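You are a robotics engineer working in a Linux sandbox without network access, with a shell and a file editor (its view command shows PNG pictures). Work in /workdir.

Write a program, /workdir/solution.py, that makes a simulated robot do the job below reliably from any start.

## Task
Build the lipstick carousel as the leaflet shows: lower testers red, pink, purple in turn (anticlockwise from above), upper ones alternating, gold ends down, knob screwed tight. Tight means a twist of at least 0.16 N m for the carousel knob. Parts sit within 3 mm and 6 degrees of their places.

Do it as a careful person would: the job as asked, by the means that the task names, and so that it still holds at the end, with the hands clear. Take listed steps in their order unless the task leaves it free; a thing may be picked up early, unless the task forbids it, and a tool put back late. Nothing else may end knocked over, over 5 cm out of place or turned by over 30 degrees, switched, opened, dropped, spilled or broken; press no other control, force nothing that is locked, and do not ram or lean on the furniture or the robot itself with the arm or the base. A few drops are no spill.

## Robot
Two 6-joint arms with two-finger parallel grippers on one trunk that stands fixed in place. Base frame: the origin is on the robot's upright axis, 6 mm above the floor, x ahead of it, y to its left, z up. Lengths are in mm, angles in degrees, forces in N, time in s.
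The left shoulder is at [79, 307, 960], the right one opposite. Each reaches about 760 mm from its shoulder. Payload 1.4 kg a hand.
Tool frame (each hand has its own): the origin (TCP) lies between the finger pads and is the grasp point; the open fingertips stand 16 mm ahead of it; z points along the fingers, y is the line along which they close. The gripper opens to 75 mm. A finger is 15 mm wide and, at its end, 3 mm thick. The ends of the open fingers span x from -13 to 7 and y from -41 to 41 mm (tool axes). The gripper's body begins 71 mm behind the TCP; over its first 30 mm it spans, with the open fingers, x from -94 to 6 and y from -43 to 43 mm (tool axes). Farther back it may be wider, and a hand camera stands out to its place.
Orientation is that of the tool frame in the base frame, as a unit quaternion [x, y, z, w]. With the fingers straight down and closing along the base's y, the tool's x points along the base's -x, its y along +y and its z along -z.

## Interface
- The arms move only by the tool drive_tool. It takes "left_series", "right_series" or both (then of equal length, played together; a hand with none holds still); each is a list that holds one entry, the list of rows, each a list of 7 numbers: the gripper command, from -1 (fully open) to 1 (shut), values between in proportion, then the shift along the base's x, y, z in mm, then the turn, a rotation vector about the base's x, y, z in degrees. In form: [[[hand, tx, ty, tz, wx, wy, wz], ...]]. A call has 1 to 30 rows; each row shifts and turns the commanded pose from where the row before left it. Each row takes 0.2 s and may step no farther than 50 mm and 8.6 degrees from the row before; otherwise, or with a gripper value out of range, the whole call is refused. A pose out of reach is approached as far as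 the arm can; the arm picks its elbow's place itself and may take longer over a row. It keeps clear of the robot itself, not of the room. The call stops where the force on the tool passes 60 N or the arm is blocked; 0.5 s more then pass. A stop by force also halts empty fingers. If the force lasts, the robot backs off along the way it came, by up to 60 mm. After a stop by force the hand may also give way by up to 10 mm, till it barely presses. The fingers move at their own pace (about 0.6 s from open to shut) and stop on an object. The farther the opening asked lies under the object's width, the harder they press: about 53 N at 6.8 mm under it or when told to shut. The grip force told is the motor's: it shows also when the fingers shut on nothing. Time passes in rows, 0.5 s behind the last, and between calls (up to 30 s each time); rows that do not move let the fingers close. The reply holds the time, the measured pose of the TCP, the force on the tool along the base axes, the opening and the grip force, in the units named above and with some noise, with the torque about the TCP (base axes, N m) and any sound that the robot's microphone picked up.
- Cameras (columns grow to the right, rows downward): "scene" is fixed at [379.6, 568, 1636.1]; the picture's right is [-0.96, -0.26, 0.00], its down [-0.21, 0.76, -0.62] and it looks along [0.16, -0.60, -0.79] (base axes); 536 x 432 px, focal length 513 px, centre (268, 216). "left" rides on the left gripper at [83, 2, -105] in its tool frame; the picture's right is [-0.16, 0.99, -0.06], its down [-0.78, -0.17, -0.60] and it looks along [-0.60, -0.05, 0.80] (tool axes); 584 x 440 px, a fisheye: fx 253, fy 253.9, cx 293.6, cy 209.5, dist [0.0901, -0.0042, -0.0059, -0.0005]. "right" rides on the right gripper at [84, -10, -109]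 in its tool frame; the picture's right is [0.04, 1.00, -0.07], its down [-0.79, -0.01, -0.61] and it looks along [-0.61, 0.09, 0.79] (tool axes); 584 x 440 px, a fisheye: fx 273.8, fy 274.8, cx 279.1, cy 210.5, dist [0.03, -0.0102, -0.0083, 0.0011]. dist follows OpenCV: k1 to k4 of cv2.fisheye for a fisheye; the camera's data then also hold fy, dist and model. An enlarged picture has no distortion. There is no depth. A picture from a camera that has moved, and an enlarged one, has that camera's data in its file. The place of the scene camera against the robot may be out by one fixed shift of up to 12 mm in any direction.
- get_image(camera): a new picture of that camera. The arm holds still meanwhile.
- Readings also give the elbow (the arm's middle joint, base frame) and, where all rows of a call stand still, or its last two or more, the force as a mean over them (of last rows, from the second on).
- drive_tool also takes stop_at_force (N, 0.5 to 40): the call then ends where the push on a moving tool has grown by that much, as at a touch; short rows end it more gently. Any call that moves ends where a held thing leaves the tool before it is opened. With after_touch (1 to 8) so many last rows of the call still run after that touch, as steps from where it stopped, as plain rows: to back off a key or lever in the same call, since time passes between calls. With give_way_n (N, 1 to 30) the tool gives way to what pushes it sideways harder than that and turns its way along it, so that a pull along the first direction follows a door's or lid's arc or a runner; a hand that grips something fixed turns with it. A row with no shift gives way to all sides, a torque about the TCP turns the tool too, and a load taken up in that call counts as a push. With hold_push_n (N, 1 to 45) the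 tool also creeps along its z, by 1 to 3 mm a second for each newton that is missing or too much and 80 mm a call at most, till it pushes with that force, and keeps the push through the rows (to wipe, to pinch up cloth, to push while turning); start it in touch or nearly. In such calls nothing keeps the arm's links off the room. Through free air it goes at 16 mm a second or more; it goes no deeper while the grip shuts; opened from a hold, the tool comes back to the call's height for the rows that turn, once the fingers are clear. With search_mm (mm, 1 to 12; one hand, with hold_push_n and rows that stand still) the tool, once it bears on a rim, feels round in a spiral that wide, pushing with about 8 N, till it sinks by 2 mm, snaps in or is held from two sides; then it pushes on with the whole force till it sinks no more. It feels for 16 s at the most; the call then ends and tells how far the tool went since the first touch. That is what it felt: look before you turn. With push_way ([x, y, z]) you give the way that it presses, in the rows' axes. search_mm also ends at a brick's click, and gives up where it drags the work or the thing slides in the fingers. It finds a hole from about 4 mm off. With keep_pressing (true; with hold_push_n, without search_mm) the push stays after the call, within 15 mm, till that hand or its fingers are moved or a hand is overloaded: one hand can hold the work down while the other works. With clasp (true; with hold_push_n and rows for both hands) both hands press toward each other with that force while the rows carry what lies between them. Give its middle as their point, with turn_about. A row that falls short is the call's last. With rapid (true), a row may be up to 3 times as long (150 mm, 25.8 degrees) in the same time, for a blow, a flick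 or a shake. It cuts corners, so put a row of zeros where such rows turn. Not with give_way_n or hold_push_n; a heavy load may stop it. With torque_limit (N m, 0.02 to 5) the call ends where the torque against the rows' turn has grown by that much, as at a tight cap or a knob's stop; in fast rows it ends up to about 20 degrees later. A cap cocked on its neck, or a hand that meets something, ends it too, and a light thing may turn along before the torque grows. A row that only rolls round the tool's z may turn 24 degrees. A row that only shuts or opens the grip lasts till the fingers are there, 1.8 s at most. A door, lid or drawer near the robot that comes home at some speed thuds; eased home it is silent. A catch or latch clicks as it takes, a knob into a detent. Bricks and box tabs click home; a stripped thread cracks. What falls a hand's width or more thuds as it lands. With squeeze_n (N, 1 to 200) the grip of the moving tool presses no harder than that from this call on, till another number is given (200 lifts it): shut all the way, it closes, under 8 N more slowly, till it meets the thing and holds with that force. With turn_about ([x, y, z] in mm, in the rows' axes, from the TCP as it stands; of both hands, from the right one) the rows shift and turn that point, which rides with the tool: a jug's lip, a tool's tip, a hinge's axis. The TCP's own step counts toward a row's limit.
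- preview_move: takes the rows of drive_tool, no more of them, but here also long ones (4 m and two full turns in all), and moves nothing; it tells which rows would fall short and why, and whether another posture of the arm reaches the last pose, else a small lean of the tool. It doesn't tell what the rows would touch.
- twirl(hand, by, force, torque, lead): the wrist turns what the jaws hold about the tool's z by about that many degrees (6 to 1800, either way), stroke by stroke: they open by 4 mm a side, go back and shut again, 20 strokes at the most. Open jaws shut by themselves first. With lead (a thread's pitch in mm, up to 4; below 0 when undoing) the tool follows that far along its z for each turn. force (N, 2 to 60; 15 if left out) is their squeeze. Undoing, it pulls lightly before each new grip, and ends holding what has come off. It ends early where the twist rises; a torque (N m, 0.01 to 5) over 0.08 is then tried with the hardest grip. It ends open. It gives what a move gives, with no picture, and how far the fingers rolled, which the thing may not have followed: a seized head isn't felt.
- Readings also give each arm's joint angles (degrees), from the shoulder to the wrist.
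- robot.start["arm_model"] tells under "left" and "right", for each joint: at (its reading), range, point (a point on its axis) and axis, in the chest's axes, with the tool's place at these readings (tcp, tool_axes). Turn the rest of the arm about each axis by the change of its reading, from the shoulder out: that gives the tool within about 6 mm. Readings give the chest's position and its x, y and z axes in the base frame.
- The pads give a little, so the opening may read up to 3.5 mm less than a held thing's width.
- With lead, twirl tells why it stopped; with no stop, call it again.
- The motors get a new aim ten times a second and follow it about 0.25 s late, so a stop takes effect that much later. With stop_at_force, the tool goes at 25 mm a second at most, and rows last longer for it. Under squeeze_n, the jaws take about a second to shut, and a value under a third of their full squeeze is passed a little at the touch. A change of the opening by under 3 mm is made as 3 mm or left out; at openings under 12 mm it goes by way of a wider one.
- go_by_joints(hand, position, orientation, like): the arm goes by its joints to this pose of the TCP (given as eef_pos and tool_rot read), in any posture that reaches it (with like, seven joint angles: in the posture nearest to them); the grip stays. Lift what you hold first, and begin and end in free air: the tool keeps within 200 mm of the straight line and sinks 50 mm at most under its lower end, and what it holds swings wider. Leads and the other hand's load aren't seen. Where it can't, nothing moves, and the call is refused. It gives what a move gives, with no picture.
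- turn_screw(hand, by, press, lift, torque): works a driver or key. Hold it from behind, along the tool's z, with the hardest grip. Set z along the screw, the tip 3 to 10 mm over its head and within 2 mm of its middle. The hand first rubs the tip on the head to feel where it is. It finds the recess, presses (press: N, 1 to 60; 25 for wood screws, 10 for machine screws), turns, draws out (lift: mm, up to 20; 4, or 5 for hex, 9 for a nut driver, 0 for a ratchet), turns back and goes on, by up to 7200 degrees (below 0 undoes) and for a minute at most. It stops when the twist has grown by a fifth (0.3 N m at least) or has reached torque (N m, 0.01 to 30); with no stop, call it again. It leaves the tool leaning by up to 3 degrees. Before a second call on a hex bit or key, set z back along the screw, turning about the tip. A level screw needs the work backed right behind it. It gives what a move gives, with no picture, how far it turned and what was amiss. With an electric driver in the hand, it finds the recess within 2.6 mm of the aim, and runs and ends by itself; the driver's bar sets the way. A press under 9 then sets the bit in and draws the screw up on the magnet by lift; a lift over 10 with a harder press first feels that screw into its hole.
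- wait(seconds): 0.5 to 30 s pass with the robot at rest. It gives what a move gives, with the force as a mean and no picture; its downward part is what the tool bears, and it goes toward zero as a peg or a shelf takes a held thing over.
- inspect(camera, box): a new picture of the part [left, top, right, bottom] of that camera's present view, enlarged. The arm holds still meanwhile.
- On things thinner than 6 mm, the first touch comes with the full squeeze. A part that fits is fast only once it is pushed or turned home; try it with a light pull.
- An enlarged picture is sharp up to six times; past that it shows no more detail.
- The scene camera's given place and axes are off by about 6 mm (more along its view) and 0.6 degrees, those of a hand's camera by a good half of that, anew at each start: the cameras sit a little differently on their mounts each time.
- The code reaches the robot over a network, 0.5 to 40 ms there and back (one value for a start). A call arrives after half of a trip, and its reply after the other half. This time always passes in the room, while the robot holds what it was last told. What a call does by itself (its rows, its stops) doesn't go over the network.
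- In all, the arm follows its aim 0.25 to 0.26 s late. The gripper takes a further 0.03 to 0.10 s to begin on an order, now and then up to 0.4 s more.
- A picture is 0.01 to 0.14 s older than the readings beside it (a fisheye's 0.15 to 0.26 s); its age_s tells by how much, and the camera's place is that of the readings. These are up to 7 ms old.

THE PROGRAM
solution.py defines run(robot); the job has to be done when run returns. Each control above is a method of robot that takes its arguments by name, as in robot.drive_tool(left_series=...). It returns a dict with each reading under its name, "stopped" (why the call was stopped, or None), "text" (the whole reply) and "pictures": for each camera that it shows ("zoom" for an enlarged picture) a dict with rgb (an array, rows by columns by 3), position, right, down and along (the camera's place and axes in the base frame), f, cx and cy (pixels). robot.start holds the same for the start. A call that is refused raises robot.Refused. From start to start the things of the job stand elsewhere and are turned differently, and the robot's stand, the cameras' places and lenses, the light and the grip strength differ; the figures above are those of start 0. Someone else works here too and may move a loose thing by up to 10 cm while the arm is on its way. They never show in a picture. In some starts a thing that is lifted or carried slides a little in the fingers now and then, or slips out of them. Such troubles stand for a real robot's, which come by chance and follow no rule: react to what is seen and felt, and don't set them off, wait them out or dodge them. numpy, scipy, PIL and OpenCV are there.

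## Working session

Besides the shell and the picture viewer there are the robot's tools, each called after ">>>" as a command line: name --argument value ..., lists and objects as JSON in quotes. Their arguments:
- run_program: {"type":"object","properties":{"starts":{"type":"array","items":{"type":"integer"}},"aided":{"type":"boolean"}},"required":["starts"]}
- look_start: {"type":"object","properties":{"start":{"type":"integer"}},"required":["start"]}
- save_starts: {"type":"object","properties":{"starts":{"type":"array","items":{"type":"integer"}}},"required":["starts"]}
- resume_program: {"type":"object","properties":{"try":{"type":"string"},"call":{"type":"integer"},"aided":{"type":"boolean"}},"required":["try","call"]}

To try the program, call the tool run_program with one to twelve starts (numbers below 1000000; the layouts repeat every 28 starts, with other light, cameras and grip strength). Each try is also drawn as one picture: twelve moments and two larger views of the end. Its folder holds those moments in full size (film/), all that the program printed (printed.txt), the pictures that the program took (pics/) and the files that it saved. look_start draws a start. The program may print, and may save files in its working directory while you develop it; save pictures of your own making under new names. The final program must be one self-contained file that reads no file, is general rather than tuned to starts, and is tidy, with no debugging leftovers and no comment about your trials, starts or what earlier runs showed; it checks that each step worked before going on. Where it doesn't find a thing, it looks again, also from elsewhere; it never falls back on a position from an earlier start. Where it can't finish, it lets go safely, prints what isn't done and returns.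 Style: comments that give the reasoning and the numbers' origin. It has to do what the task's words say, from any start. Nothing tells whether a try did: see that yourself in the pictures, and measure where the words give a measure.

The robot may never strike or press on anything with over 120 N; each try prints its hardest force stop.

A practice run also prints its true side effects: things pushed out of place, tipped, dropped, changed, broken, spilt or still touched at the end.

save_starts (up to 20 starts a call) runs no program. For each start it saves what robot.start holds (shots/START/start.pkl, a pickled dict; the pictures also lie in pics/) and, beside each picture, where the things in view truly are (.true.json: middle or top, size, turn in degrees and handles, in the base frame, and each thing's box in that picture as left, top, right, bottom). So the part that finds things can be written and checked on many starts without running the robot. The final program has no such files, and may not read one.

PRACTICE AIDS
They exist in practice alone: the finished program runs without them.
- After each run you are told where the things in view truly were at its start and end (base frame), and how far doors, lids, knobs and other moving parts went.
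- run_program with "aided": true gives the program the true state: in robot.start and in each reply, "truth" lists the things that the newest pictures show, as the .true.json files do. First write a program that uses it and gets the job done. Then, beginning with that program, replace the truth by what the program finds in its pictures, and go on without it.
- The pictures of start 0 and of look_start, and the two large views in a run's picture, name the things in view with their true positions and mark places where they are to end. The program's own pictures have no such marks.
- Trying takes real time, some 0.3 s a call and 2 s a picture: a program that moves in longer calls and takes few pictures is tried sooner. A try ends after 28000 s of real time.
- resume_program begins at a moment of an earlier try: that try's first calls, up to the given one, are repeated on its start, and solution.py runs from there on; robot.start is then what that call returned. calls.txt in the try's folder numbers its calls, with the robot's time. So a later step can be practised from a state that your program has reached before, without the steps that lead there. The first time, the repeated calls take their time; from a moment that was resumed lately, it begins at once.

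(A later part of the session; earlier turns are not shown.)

```bash
cd /workdir && ls . src dev && wc -l src/* && cat src/00_head* src/10_kin* src/20_shapes*
```

```text
.:
dev
pics
runs
shots
solution.py
src
src_old1
start0

dev:
_all.py
a.png
all0.png
all12.png
all24.png
b.png
build.sh
dims.py
e1.py
e2.py
e3.py
e4.py
e5.py
e6.py
e7.py
ed.py
exp_base.py
fitk.py
hooks.py
kin.py
lg.sh
lib.py
lm.py
m1.py
mont.py
moves.py
rec.py
replay.py
resume.sh
rr.py
sfm.py
t1.py
t10.py
t11.py
t12.py
t13.py
t14.py
t15.py
t16.py
t17.py
t18.py
t19.py
t2.py
t20.py
t21.py
t22.py
t23.py
t24.py
t25.py
t26.py
t27.py
t3.py
t4.py
t5.py
t6.py
t7.py
t8.py
t9.py

src:
00_head.py
10_kin.py
20_shapes.py
30_vision.py
40_arm.py
50_calib.py
60_bench.py
70_plan.py
80_build.py
  131 src/00_head.py
  128 src/10_kin.py
  290 src/20_shapes.py
  347 src/30_vision.py
  180 src/40_arm.py
   86 src/50_calib.py
  169 src/60_bench.py
  114 src/70_plan.py
  310 src/80_build.py
 1755 total
"""Builds the lipstick carousel with two soft arms, guided by the hand cameras.

The leaflet's order: thrust ring, large plate, six testers, spacer tube, thrust
ring, small plate, four testers, sign drum, knob.

The arms' readings are several degrees off, far more than the fits allow.  So
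the program first calibrates both arms on the carousel's foot, then finds every
part by matching its outline, and steers each grip and each fit by what the
cameras show: one hand works while the other looks on from the side.

Units are mm, degrees (radians where said), N and s; places are in the base frame.
"""
import copy
import itertools

import cv2
import numpy as np
from scipy import ndimage
from scipy.sparse.csgraph import shortest_path
from scipy.spatial import ConvexHull
from scipy.spatial.distance import cdist
from scipy.spatial.transform import Rotation

UP = np.array([0.0, 0.0, 1.0])


class Trouble(Exception):
    """A step did not work out; the caller may try it anew."""


# --------------------------------------------------------------------------
# Geometry
# --------------------------------------------------------------------------

def norm(v):
    return np.linalg.norm(v, axis=-1)


def unit(v):
    v = np.asarray(v, float)
    return v / np.maximum(norm(v), 1e-9)[..., None]


def turn(degrees):
    """Matrix of a rotation vector."""
    return cv2.Rodrigues(np.radians(np.asarray(degrees, float)))[0]


def turn_of(matrix):
    """Rotation vector of a matrix."""
    return Rotation.from_matrix(matrix).as_rotvec(degrees=True)


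def turn_onto(a, b):
    """The shortest rotation vector that takes direction a to direction b."""
    axis = np.cross(a, b)
    return unit(axis) * np.degrees(np.arctan2(norm(axis), np.dot(a, b)))


def level(heading):
    """The level unit vector of a heading."""
    return np.array([np.cos(np.radians(heading)), np.sin(np.radians(heading)), 0.0])


def bearing(v):
    return np.degrees(np.arctan2(v[1], v[0]))


def wrap(angle, period=360.0):
    return (angle + period / 2) % period - period / 2


def box(xs, ys, zs):
    return np.array(list(itertools.product(xs, ys, zs)), float)


def attitude(heading, tilt, roll=0.0):
    """Tool axes with the fingers tilted from straight down toward a heading.

    Without roll the jaws close along a level line and the camera hangs under the hand.
    """
    return turn([0, 0, heading]) @ turn([0, -tilt, 0]) @ np.diag([-1.0, 1.0, -1.0]) @ turn([0, 0, roll])


def heading_of(axes):
    return wrap(bearing(axes[:, 1]) - 90.0)


def tilt_of(axes):
    return np.degrees(np.arctan2(-axes[2, 0], -axes[2, 2]))


class Pose:
    """A place p and axes R."""

    def __init__(self, p, R=None):
        self.p = np.array(p, float)
        self.R = np.eye(3) if R is None else np.array(R, float)

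    def __matmul__(self, other):
        return Pose(self.p + self.R @ other.p, self.R @ other.R)

    def inverse(self):
        return Pose(-self.R.T @ self.p, self.R.T)

    def out(self, points):
        """Own coordinates to outer ones."""
        return np.asarray(points, float) @ self.R.T + self.p

    def into(self, points):
        """Outer coordinates to own ones."""
        return (np.asarray(points, float) - self.p) @ self.R

    def shifted(self, by):
        return Pose(self.p + by, self.R)

    def turned(self, by, about):
        Q = turn(by)
        return Pose(about + Q @ (self.p - about), Q @ self.R)

    def plus(self, step):
        """Shifted by step[:3] and turned by step[3:] about its own origin."""
        return Pose(self.p + step[:3], turn(step[3:]) @ self.R)

    def minus(self, other):
        return np.r_[self.p - other.p, turn_of(self.R @ other.R.T)]

    def toward(self, other, share):
        return self.plus(share * other.minus(self))


# --------------------------------------------------------------------------
# An arm's kinematics, and how far its readings are from the truth
# --------------------------------------------------------------------------

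JOINTS = [0, 1, 3, 4, 5, 6]      # the third of the seven listed joints is a dummy

# The unknowns of one arm, with their usual values and spreads: six joint offsets
# (the brief's 2 to 6 degrees, mostly in the wrist), sag in degrees per N m of the
# two big joints and of two wrist joints, half the play of the first joint, the
# camera's shift and turn about the fingertips (the shift is small once the
# fingers were seen; the turn is the brief's), and the rest of the arm's trim.
ERROR_MEAN = np.r_[np.zeros(6), 0.06, 0.025, 0.3, 0.95, 0.11, np.zeros(12)]
ERROR_SPREAD = np.r_[0.2, 0.7, 0.8, 3.0, 2.0, 3.0, 0.025, 0.02, 0.15, 0.3, 0.03,
                     [0.2] * 3, [0.35] * 3, [1.2] * 3, [0.25] * 3]
PLAY, MOUNT, TRIM = 10, slice(11, 17), slice(17, 23)


class Reading:
    """What one arm reads at one moment, and to which side its first joint's play lies."""

    def __init__(self, joints, play, opening):
        self.joints, self.play, self.opening = joints, play, opening


class Kinematics:
    def __init__(self, start, side):
        model, chest = start["arm_model"][side], np.array(start["chest position"])
        self.zero = np.array(model["at"])[JOINTS]
        self.limits = np.array(model["range"], float)[JOINTS]
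        self.points = np.array(model["point"])[JOINTS] + chest
        self.axes = unit(np.array(model["axis"])[JOINTS])
        self.tool = Pose(np.array(model["tcp"]) + chest, turn(turn_of(np.array(model["tool_axes"]).T)))
        self.shoulder = np.r_[self.points[0, :2], self.points[1, 2]]
        upper, fore = self.points[2] - self.points[1], self.points[3] - self.points[2]
        self.straight = self.zero[2] - norm(turn_onto(upper, fore))
        # The readings are trimmed so that, with the fingers down, the TCP's place is right on
        # average (hence the brief's few millimetres at several degrees).  The trim is the rigid
        # step that best undoes the joints' errors there, and nearly linear in them.
        self.middle = np.array([400, self.shoulder[1], 840])
        places = self.middle + box((-120, 0, 70), (-150, 0, 150), (-60, 60))
        postures = [self.solve(Pose(place, attitude(0, 0)), self.zero)[0] for place in places]
        moved = np.vstack([self.jacobian(joints)[1][:3] @ self.slip_slopes(joints) for joints in postures])
        rigid = np.vstack([self.carried(place)[:3] for place in places])
        self.trim = -np.linalg.lstsq(rigid, moved, rcond=None)[0]
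        self.errors = ERROR_MEAN.copy()

    def forward(self, joints):
        """The tool's pose, and a point and the axis of each joint."""
        R, t = np.eye(3), np.zeros(3)
        points, axes = np.empty((6, 3)), np.empty((6, 3))
        for i, (point, axis) in enumerate(zip(self.points, self.axes)):
            points[i], axes[i] = R @ point + t, R @ axis
            R = R @ turn(axis * (joints[i] - self.zero[i]))
            t = points[i] - R @ point
        return Pose(t, R) @ self.tool, points, axes

    def jacobian(self, joints):
        """The tool's pose, and its step per degree of each joint."""
        tool, points, axes = self.forward(joints)
        return tool, np.vstack([np.radians(np.cross(axes, tool.p - points)).T, axes.T])

    def carried(self, place):
        """The step at a place per step of the work space's middle."""
        slopes = np.eye(6)
        slopes[:3, 3:] = np.radians(np.cross(np.eye(3), place - self.middle)).T
        return slopes

    def slip_slopes(self, joints):
        """Each joint's slip per unit of the six offsets and the four sags."""
        tool, points, axes = self.forward(joints)
        # Rough link masses (kg) are enough: the fitted sag takes up their scale.
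        masses = np.array([1.0, 1.0, 0.4, 0.4, 0.7])
        centres = np.array([(points[1] + points[2]) / 2, (points[2] + points[3]) / 2,
                            points[4], points[5], tool.out([-40, 0, -95])])
        slopes = np.eye(6, PLAY)
        for j in range(1, 5):
            lever = masses[j - 1:] @ (centres[j - 1:] - points[j])
            slopes[j, 5 + j] = 9.81e-3 * (axes[j, 1] * lever[0] - axes[j, 0] * lever[1])
        return slopes

    def slips(self, joints, errors):
        """True minus read joint angles, apart from the play."""
        tool, jacobian = self.jacobian(joints)
        trim = np.linalg.solve(jacobian, self.carried(tool.p) @ (self.trim @ errors[:PLAY] + errors[TRIM]))
        # Pictures from a stretched arm show that the trim bends the elbow by +9 or -12 degrees at most.
        return self.slip_slopes(joints) @ errors[:PLAY] + trim / max(1.0, trim[2] / 9, -trim[2] / 12)

    def true_joints(self, reading, errors):
        return reading.joints + self.slips(reading.joints, errors) - np.eye(6)[0] * errors[PLAY] * reading.play

    def truth(self, reading, errors=None):
        """Where the tool really is."""
        return self.forward(self.true_joints(reading, self.errors if errors is None else errors))[0]

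    def solve(self, goal, joints, limits=None):
        """Damped Newton steps to the joint angles for a pose; also tells how far it falls short."""
        limits = self.limits if limits is None else limits
        weights = np.r_[1, 1, 1, 5, 5, 5]        # a degree counts like 5 mm
        for _ in range(30):
            joints = np.clip(joints, *limits.T)
            tool, jacobian = self.jacobian(joints)
            miss, J = goal.minus(tool) * weights, jacobian * weights[:, None]
            for _ in range(2):      # a joint that presses on its limit is left out
                step = np.linalg.solve(J.T @ J + 0.01 * np.eye(6), J.T @ miss)
                J[:, joints == np.where(step < 0, *limits.T)] = 0
            if norm(miss) < 0.03 or np.abs(step).max() < 0.002:
                break
            joints = joints + step * min(1.0, 20.0 / np.abs(step).max())
        return joints, norm(miss)

    def may_reach(self, pose):
        """A quick test: the arm model's links are 610 mm long up to where the last two axes meet."""
        return norm(pose.out([-44, 0, -166]) - self.shoulder) < 610

    def inverse(self, goal, joints):
        """The joint readings at which the tool truly has a pose, and how far it falls short."""
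        for _ in range(8):
            slips = self.slips(joints, self.errors)
            limits = self.limits + [2, -2] + slips[:, None]
            # The robot keeps its elbow 8 degrees short of straight; 2 more are spared, as at every limit.
            limits[2, 0] = self.straight + max(10 + slips[2], 7)
            true, short = self.solve(goal, joints + slips, limits)
            before, joints = joints, true - slips
            if np.abs(joints - before).max() < 0.1:
                break
        return joints, short


# --------------------------------------------------------------------------
# Shapes of the parts and of the hand
# --------------------------------------------------------------------------
# Every part is turned about an upright axis.  A profile lists its corners from
# the underside outward and up: radius, height, whether the corner shows as a
# line inside the outline, and the paint of the face that follows.  The sizes
# were measured on enlarged pictures and hold for a foot of 136 mm; the kit's
# common scale is measured at each start.

FOOT = [(0, 0, 0, None), (68, 0, 0, "maroon"), (68, 7, 0, None), (66.9, 8.6, 0, None), (65.8, 9.5, 0, "maroon"),
        (17, 18, 0, None), (4.9, 18, 0, None), (4.9, 204.2, 0, None), (3.55, 206, 0, None), (3.55, 216.5, 0, None),
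        (2.8, 217.6, 0, None), (0, 217.6, 0, None)]
RING = [(5.4, 2, 0, None), (7.5, 0, 1, "steel"), (16.3, 0, 0, None), (16.95, 0.5, 0, "steel"), (16.95, 3.5, 1, "black"),
        (16.95, 5.5, 1, "steel"), (16.95, 8.5, 0, None), (16.3, 9, 0, "steel"), (7.5, 9, 1, None), (5.4, 7, 1, None),
        (5.4, 2, 0, None)]
SPACER = [(5.4, 2, 0, None), (7.5, 0, 0, "maroon"), (10.9, 0, 0, "maroon"), (10.9, 50, 0, "maroon"),
          (5.4, 50, 1, None), (5.4, 40, 0, None)]
DRUM = [(5.4, 2, 0, None), (7.5, 0, 0, "maroon"), (21.95, 0, 0, "maroon"), (21.95, 46, 0, "maroon"),
        (5.4, 46, 1, None), (5.4, 36, 0, None)]
KNOB = [(4, 8, 0, None), (4, 1.5, 0, None), (5.5, 0, 0, "gold"), (9, 0, 0, "gold"), (9, 3.9, 0, None),
        (14.95, 3.9, 0, "gold"), (14.95, 13.8, 1, None), (14.95, 16.2, 0, None), (14.2, 17.4, 0, "gold"),
        (6.5, 21.6, 0, "gold"), (0, 22, 0, None)]
TESTER = [(0, 0, 0, "gold"), (8.85, 0, 0, None), (9.35, 0.55, 0, "gold"), (9.4, 25.5, 1, "cap"), (9.4, 66, 0, None),
          (9.2, 67.5, 0, None), (6, 69.8, 0, "cap"), (0, 70, 0, None)]
CUP = [(13.3, 4, 0, "cream"), (13.25, 19.4, 0, None), (12.9, 20, 0, None), (11.6, 20, 0, None), (10.1, 18.5, 1, None),
       (10.1, 4, 0, None)]
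# One of the rack's cups, with its share of the rack's floor.
SOCKET = [(34, 0, 0, None), (34, 4, 0, None), (13.2, 4, 0, None), (13.2, 19, 0, None), (10, 19, 0, None)]


def plate_profile(radius):
    return [(5.4, 2, 0, None), (7.5, 0, 1, "cream"), (radius, 0, 1, "gold"), (radius, 3.3, 1, "cream"),
            (14, 4, 0, "cream"), (14, 36, 1, "cream"), (5.4, 36, 1, None), (5.4, 26, 0, None)]


class Shape:
    """Turned pieces, each (x, y, profile), and the cylinders (x, y, radius, low, high) that they fill."""

    def __init__(self, pieces, solids, cups=()):
        self.pieces = [(np.array([x, y, 0.0]), np.array([c[:3] for c in profile], float), [c[3] for c in profile])
                       for x, y, profile in pieces]
        self.solids = np.array(solids, float)
        self.cups = np.array(cups, float)
        self.radius, self.height = self.pieces[0][1][:, :2].max(axis=0)
        self.skin, self.skin_normals, self.skin_paints = self._skin()

    def _skin(self):
        """Points all over the faces, about 5 mm apart (9 on the wide discs)."""
        points, normals, paints = [], [], []
        for centre, corners, faces in self.pieces:
            for (r0, z0, _), (r1, z1, _), paint in zip(corners, corners[1:], faces):
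                length = np.hypot(r1 - r0, z1 - z0)
                step = 9.0 if abs(r1 - r0) > 30 else 5.0
                rows = int(np.ceil(length / step))
                for share in (np.arange(rows) + 0.5) / rows:
                    r, z = r0 + share * (r1 - r0), z0 + share * (z1 - z0)
                    out = circle(max(5, int(2 * np.pi * r / step)))
                    points.append(centre + r * out + z * UP)
                    normals.append((out * (z1 - z0) - UP * (r1 - r0)) / length)
                    paints += [paint or ""] * len(out)
        return np.vstack(points), np.vstack(normals), np.array(paints)

    def outline(self, eye, pixel):
        """Points on the lines seen from eye, about 5 pixels (of that size) apart, their tangents and normals."""
        found = []
        for number, (centre, corners, _) in enumerate(self.pieces):
            e = eye - centre
            run = np.diff(corners[:, :2], axis=0)
            lengths = norm(run)
            normals = np.c_[run[:, 1], -run[:, 0]] / lengths[:, None]
            for k, (r, z, marked) in enumerate(corners[:-1]):
                nr, nz = normals[k]
                # The two lines along which a flank turns away from the eye.
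                if abs(nr) > 0.35 and lengths[k] > 2.5:
                    cosine = (r - nz * (e[2] - z) / nr) / max(np.hypot(e[0], e[1]), 1e-6)
                    count = int(np.clip(lengths[k] / (5 * pixel), 1, 40))
                    along = corners[k, :2] + np.outer((np.arange(count) + 0.5) / count, run[k])
                    for sign in (-1, 1) if nr > 0 and abs(cosine) < 1 else ():
                        out = level(bearing(e) + sign * np.degrees(np.arccos(cosine)))
                        found.append(np.c_[centre + np.outer(along[:, 0], out) + np.outer(along[:, 1], UP),
                                           np.tile(np.r_[nr * UP - nz * out, nr * out + nz * UP, min(number, 1) * 100 + k + 0.5], (count, 1))])
                if k == 0:
                    continue
                # A corner shows where one of its faces is turned away, or as a marked line
                # where both faces are seen at least 2 pixels wide.
                out = circle(int(np.clip(2 * np.pi * r / (5 * pixel), 12, 120 if r > 30 else 60)))
                points = r * out + z * UP
                sight = unit(e - points)
                facing = np.c_[np.sum(sight * out, axis=1), sight[:, 2]] @ normals[k - 1:k + 1].T
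                convex = run[k - 1, 0] * run[k, 1] - run[k - 1, 1] * run[k, 0] > 0
                shows = (facing[:, 0] * facing[:, 1] < 0) & convex
                if marked:
                    shows |= (facing * lengths[k - 1:k + 1]).min(axis=1) > min(2 * pixel, 0.8)
                mean = unit(normals[k - 1] + normals[k])
                found.append(np.c_[centre + points, np.cross(UP, out), mean[0] * out + mean[1] * UP,
                                   np.full(len(out), min(number, 1) * 100 + k)][shows])
        found = np.vstack(found)
        return found[:, :3], found[:, 3:6], found[:, 6:9], found[:, 9]


def circle(count):
    angles = (np.arange(count) + 0.5) * 2 * np.pi / count
    return np.c_[np.cos(angles), np.sin(angles), np.zeros(count)]


def plain_shape(profile):
    radius, height = np.max([c[:2] for c in profile], axis=0)
    return Shape([(0, 0, profile)], [(0, 0, radius, 0, height)])


def plate_shape(radius, count, pitch_radius):
    cups = [pitch_radius * level(360.0 * i / count) + CUP[0][1] * UP for i in range(count)]
    return Shape([(0, 0, plate_profile(radius))] + [(x, y, CUP) for x, y, _ in cups],
                 [(0, 0, radius, 0, 4), (0, 0, 14, 4, 36)] + [(x, y, 13.2, 4, 20) for x, y, _ in cups], cups)


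SHAPES = {"foot": Shape([(0, 0, FOOT)], [(0, 0, 68, 0, 9), (0, 0, 30, 9, 16), (0, 0, 5, 9, 204), (0, 0, 3.6, 204, 217)]),
          "ring": plain_shape(RING), "spacer": plain_shape(SPACER), "drum": plain_shape(DRUM),
          "knob": Shape([(0, 0, KNOB)], [(0, 0, 14.9, 3.9, 16.5), (0, 0, 9, 0, 20)]),
          "tester": Shape([(0, 0, TESTER)], [(0, 0, 9.4, 0, 68), (0, 0, 6, 68, 70)]),
          "socket": Shape([(0, 0, SOCKET)], [(0, 0, 34, 0, 4), (0, 0, 13.2, 4, 19)]),
          "large plate": plate_shape(69, 6, 52.2), "small plate": plate_shape(59, 4, 42.3)}


class Part:
    """A thing of the kit.  Its pose is that of the middle of its underside."""

    def __init__(self, kind, pose, scale, colour=None):
        self.kind, self.pose, self.scale, self.colour = kind, pose, scale, colour
        self.shape = SHAPES[kind]
        self.sunk = -1.0        # up to this height a cup of the rack hides it

    def __str__(self):
        return f"{self.colour} {self.kind}" if self.colour else self.kind

    def at(self, pose):
        twin = copy.copy(self)
        twin.pose = pose
        return twin

    @property
    def axis(self):
        return self.pose.R[:, 2]

    @property
    def radius(self):
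        return self.scale * self.shape.radius

    @property
    def height(self):
        return self.scale * self.shape.height

    @property
    def middle(self):
        return self.pose.p + self.axis * self.height / 2

    @property
    def top(self):
        return self.pose.p + self.axis * self.height

    @property
    def badge(self):
        """A point amid the part's own paint: on a disc, in a tester's cap, else in the middle."""
        return self.pose.p + self.axis * (6 if self.shape.radius > 50 else self.height * (0.8 if self.colour else 0.5))

    @property
    def reach(self):
        """The radius of a ball about the middle that holds it all."""
        return np.hypot(self.radius, self.height / 2)

    @property
    def lean(self):
        return norm(turn_onto(UP, self.axis)) if self.axis[2] > -0.9999 else 180.0

    def cloud(self):
        return self.pose.out(self.scale * self.shape.skin)

    def distance(self, points):
        """Of each point from the part's cylinders; below zero inside."""
        local, solids = self.pose.into(points)[:, None], self.scale * self.shape.solids
        aside = norm(local[..., :2] - solids[:, :2]) - solids[:, 2]
        return np.maximum(aside, np.maximum(solids[:, 3] - local[..., 2], local[..., 2] - solids[:, 4])).min(axis=1)

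    def hides(self, points, eye, grow):
        """Which points the part's cylinders, grown by that much, hide from eye."""
        a = self.pose.into(points)
        d = self.pose.into(eye) - a
        d[np.abs(d[:, 2]) < 1e-6, 2] = 1e-6
        hidden = np.zeros(len(a), bool)
        dd = d[:, 0] ** 2 + d[:, 1] ** 2 + 1e-9
        for x, y, r, low, high in self.scale * self.shape.solids:
            ox, oy = a[:, 0] - x, a[:, 1] - y
            nearest = -(ox * d[:, 0] + oy * d[:, 1]) / dd
            half = np.sqrt(np.maximum(nearest ** 2 - (ox ** 2 + oy ** 2 - (r + grow) ** 2) / dd, 0))
            t0, t1 = (low - grow - a[:, 2]) / d[:, 2], (high + grow - a[:, 2]) / d[:, 2]
            enter, leave = np.maximum(nearest - half, np.minimum(t0, t1)), np.minimum(nearest + half, np.maximum(t0, t1))
            # A ray that starts inside a cylinder, as from a rounded corner, has to cross 5 mm of it.
            hidden |= (enter < 1) & (leave > np.where(enter > 0, enter, 5.0 / norm(d)))
        return hidden


class Block:
    """A convex piece of the hand."""

    def __init__(self, corners):
        hull = ConvexHull(corners)
        self.corners = hull.points[hull.vertices]
        planes = np.unique(np.round(hull.equations, 4), axis=0)
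        self.normals, self.offsets = planes[:, :3], planes[:, 3]

    def distance(self, points):
        return (points @ self.normals.T + self.offsets).max(axis=1)

    def hides(self, points, eye, grow):
        here = points @ self.normals.T + self.offsets - grow
        there = eye @ self.normals.T + self.offsets - grow
        with np.errstate(divide="ignore", invalid="ignore"):
            cut = here / (here - there)
        enter = np.where(there < here, cut, 0.0).max(axis=1).clip(0, None)
        return enter < np.where(there > here, cut, 1.0).min(axis=1).clip(None, 1)


FULL_OPENING = 75.0
# A finger's cross sections, measured on side and front views of the hand: tool z,
# its span in tool x, and its thickness outward from the pad.
FINGER = [(16, -5, 6.3, 3), (-9, -26.5, 6.3, 7), (-40, -57, 6.3, 17.5), (-52, -94, 6.3, 20), (-66, -94, 6.3, 20)]


class OpenFingers:
    """The outline of the wide open fingers in their own camera; it tells how that camera sits."""

    # Each line's ends: tool x, distance outward from the pad, tool z.
    LINES = [((6.3, 15.0, -33), (6.3, 8.3, -13)), ((6.3, 6.5, -6), (6.3, 3.5, 13)),
             ((5.8, 2.3, 15.6), (5.8, 0.8, 15.6)), ((4, 0, 16), (-4, 0, 16)), ((-7, 0, 13.5), (-22, 0, -4))]
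    solids, radius, height = np.zeros((0, 5)), 50.0, 0.0

    def __init__(self):
        ends = np.array([[(x, sign * (FULL_OPENING / 2 + out), z) for x, out, z in line]
                         for line in self.LINES for sign in (-1, 1)])
        shares = np.linspace(0, 1, 8)[:, None, None]
        self.points = (ends[:, 0] + shares * (ends[:, 1] - ends[:, 0])).reshape(-1, 3)
        self.tangents = np.tile(unit(ends[:, 1] - ends[:, 0]), (len(shares), 1))
        self.skin = box([6.3], (-40, 40), range(-30, 11, 5))
        self.skin_normals = np.tile([1.0, 0, 0], (len(self.skin), 1))
        self.skin_paints = np.full(len(self.skin), "black")

    def outline(self, eye, pixel):
        return self.points, self.tangents, 0 * self.points, np.arange(len(self.points))


SHAPES["fingers"] = OpenFingers()


class HandShape:
    """The hand in its tool frame, as convex blocks; each finger's blocks ride on its pad."""

    def __init__(self, mount):
        self.fingers = [(sign, Block(np.vstack([box((back, front), (0, sign * thick), [z])
                                                for z, back, front, thick in pair])))
                        for sign in (-1, 1) for pair in zip(FINGER, FINGER[1:])]
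        axis, behind = np.array([-44.6, 0, 0]), mount.out([0, 0, -10.5])
        rod = box([0], (-5, 5), (-5, 5))
        self.camera = Block(mount.out(box((-10, 10), (-10, 10), (-21, 0))))
        self.body = [Block(box((-94, 6.3), (-43, 43), (-58, -82))),
                     Block(box((-90, -70), (-20, 20), (-82, -106))),
                     Block(np.vstack([axis + 31 * circle(8) + z * UP for z in (-82, -190)])),
                     Block(np.vstack([behind + rod, axis + behind[2] * UP + rod])), self.camera]

    def blocks(self, opening):
        """Each block with the shift that it has at this opening."""
        return ([(block, np.array([0, sign * opening / 2, 0])) for sign, block in self.fingers]
                + [(block, np.zeros(3)) for block in self.body])


class HandAt:
    """The hand at a pose, as something that hides things."""

    def __init__(self, shape, pose, opening):
        self.blocks, self.pose = shape.blocks(opening), pose
        self.middle, self.reach = pose.out([-10, 0, -90]), 125.0

    def hides(self, points, eye, grow):
        points, eye = self.pose.into(points), self.pose.into(eye)
        hidden = np.zeros(len(points), bool)
        for block, shift in self.blocks:
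            if block.distance((eye - shift)[None])[0] > 12:      # not the camera's own housing
                hidden |= block.hides(points - shift, eye - shift, grow)
        return hidden
```

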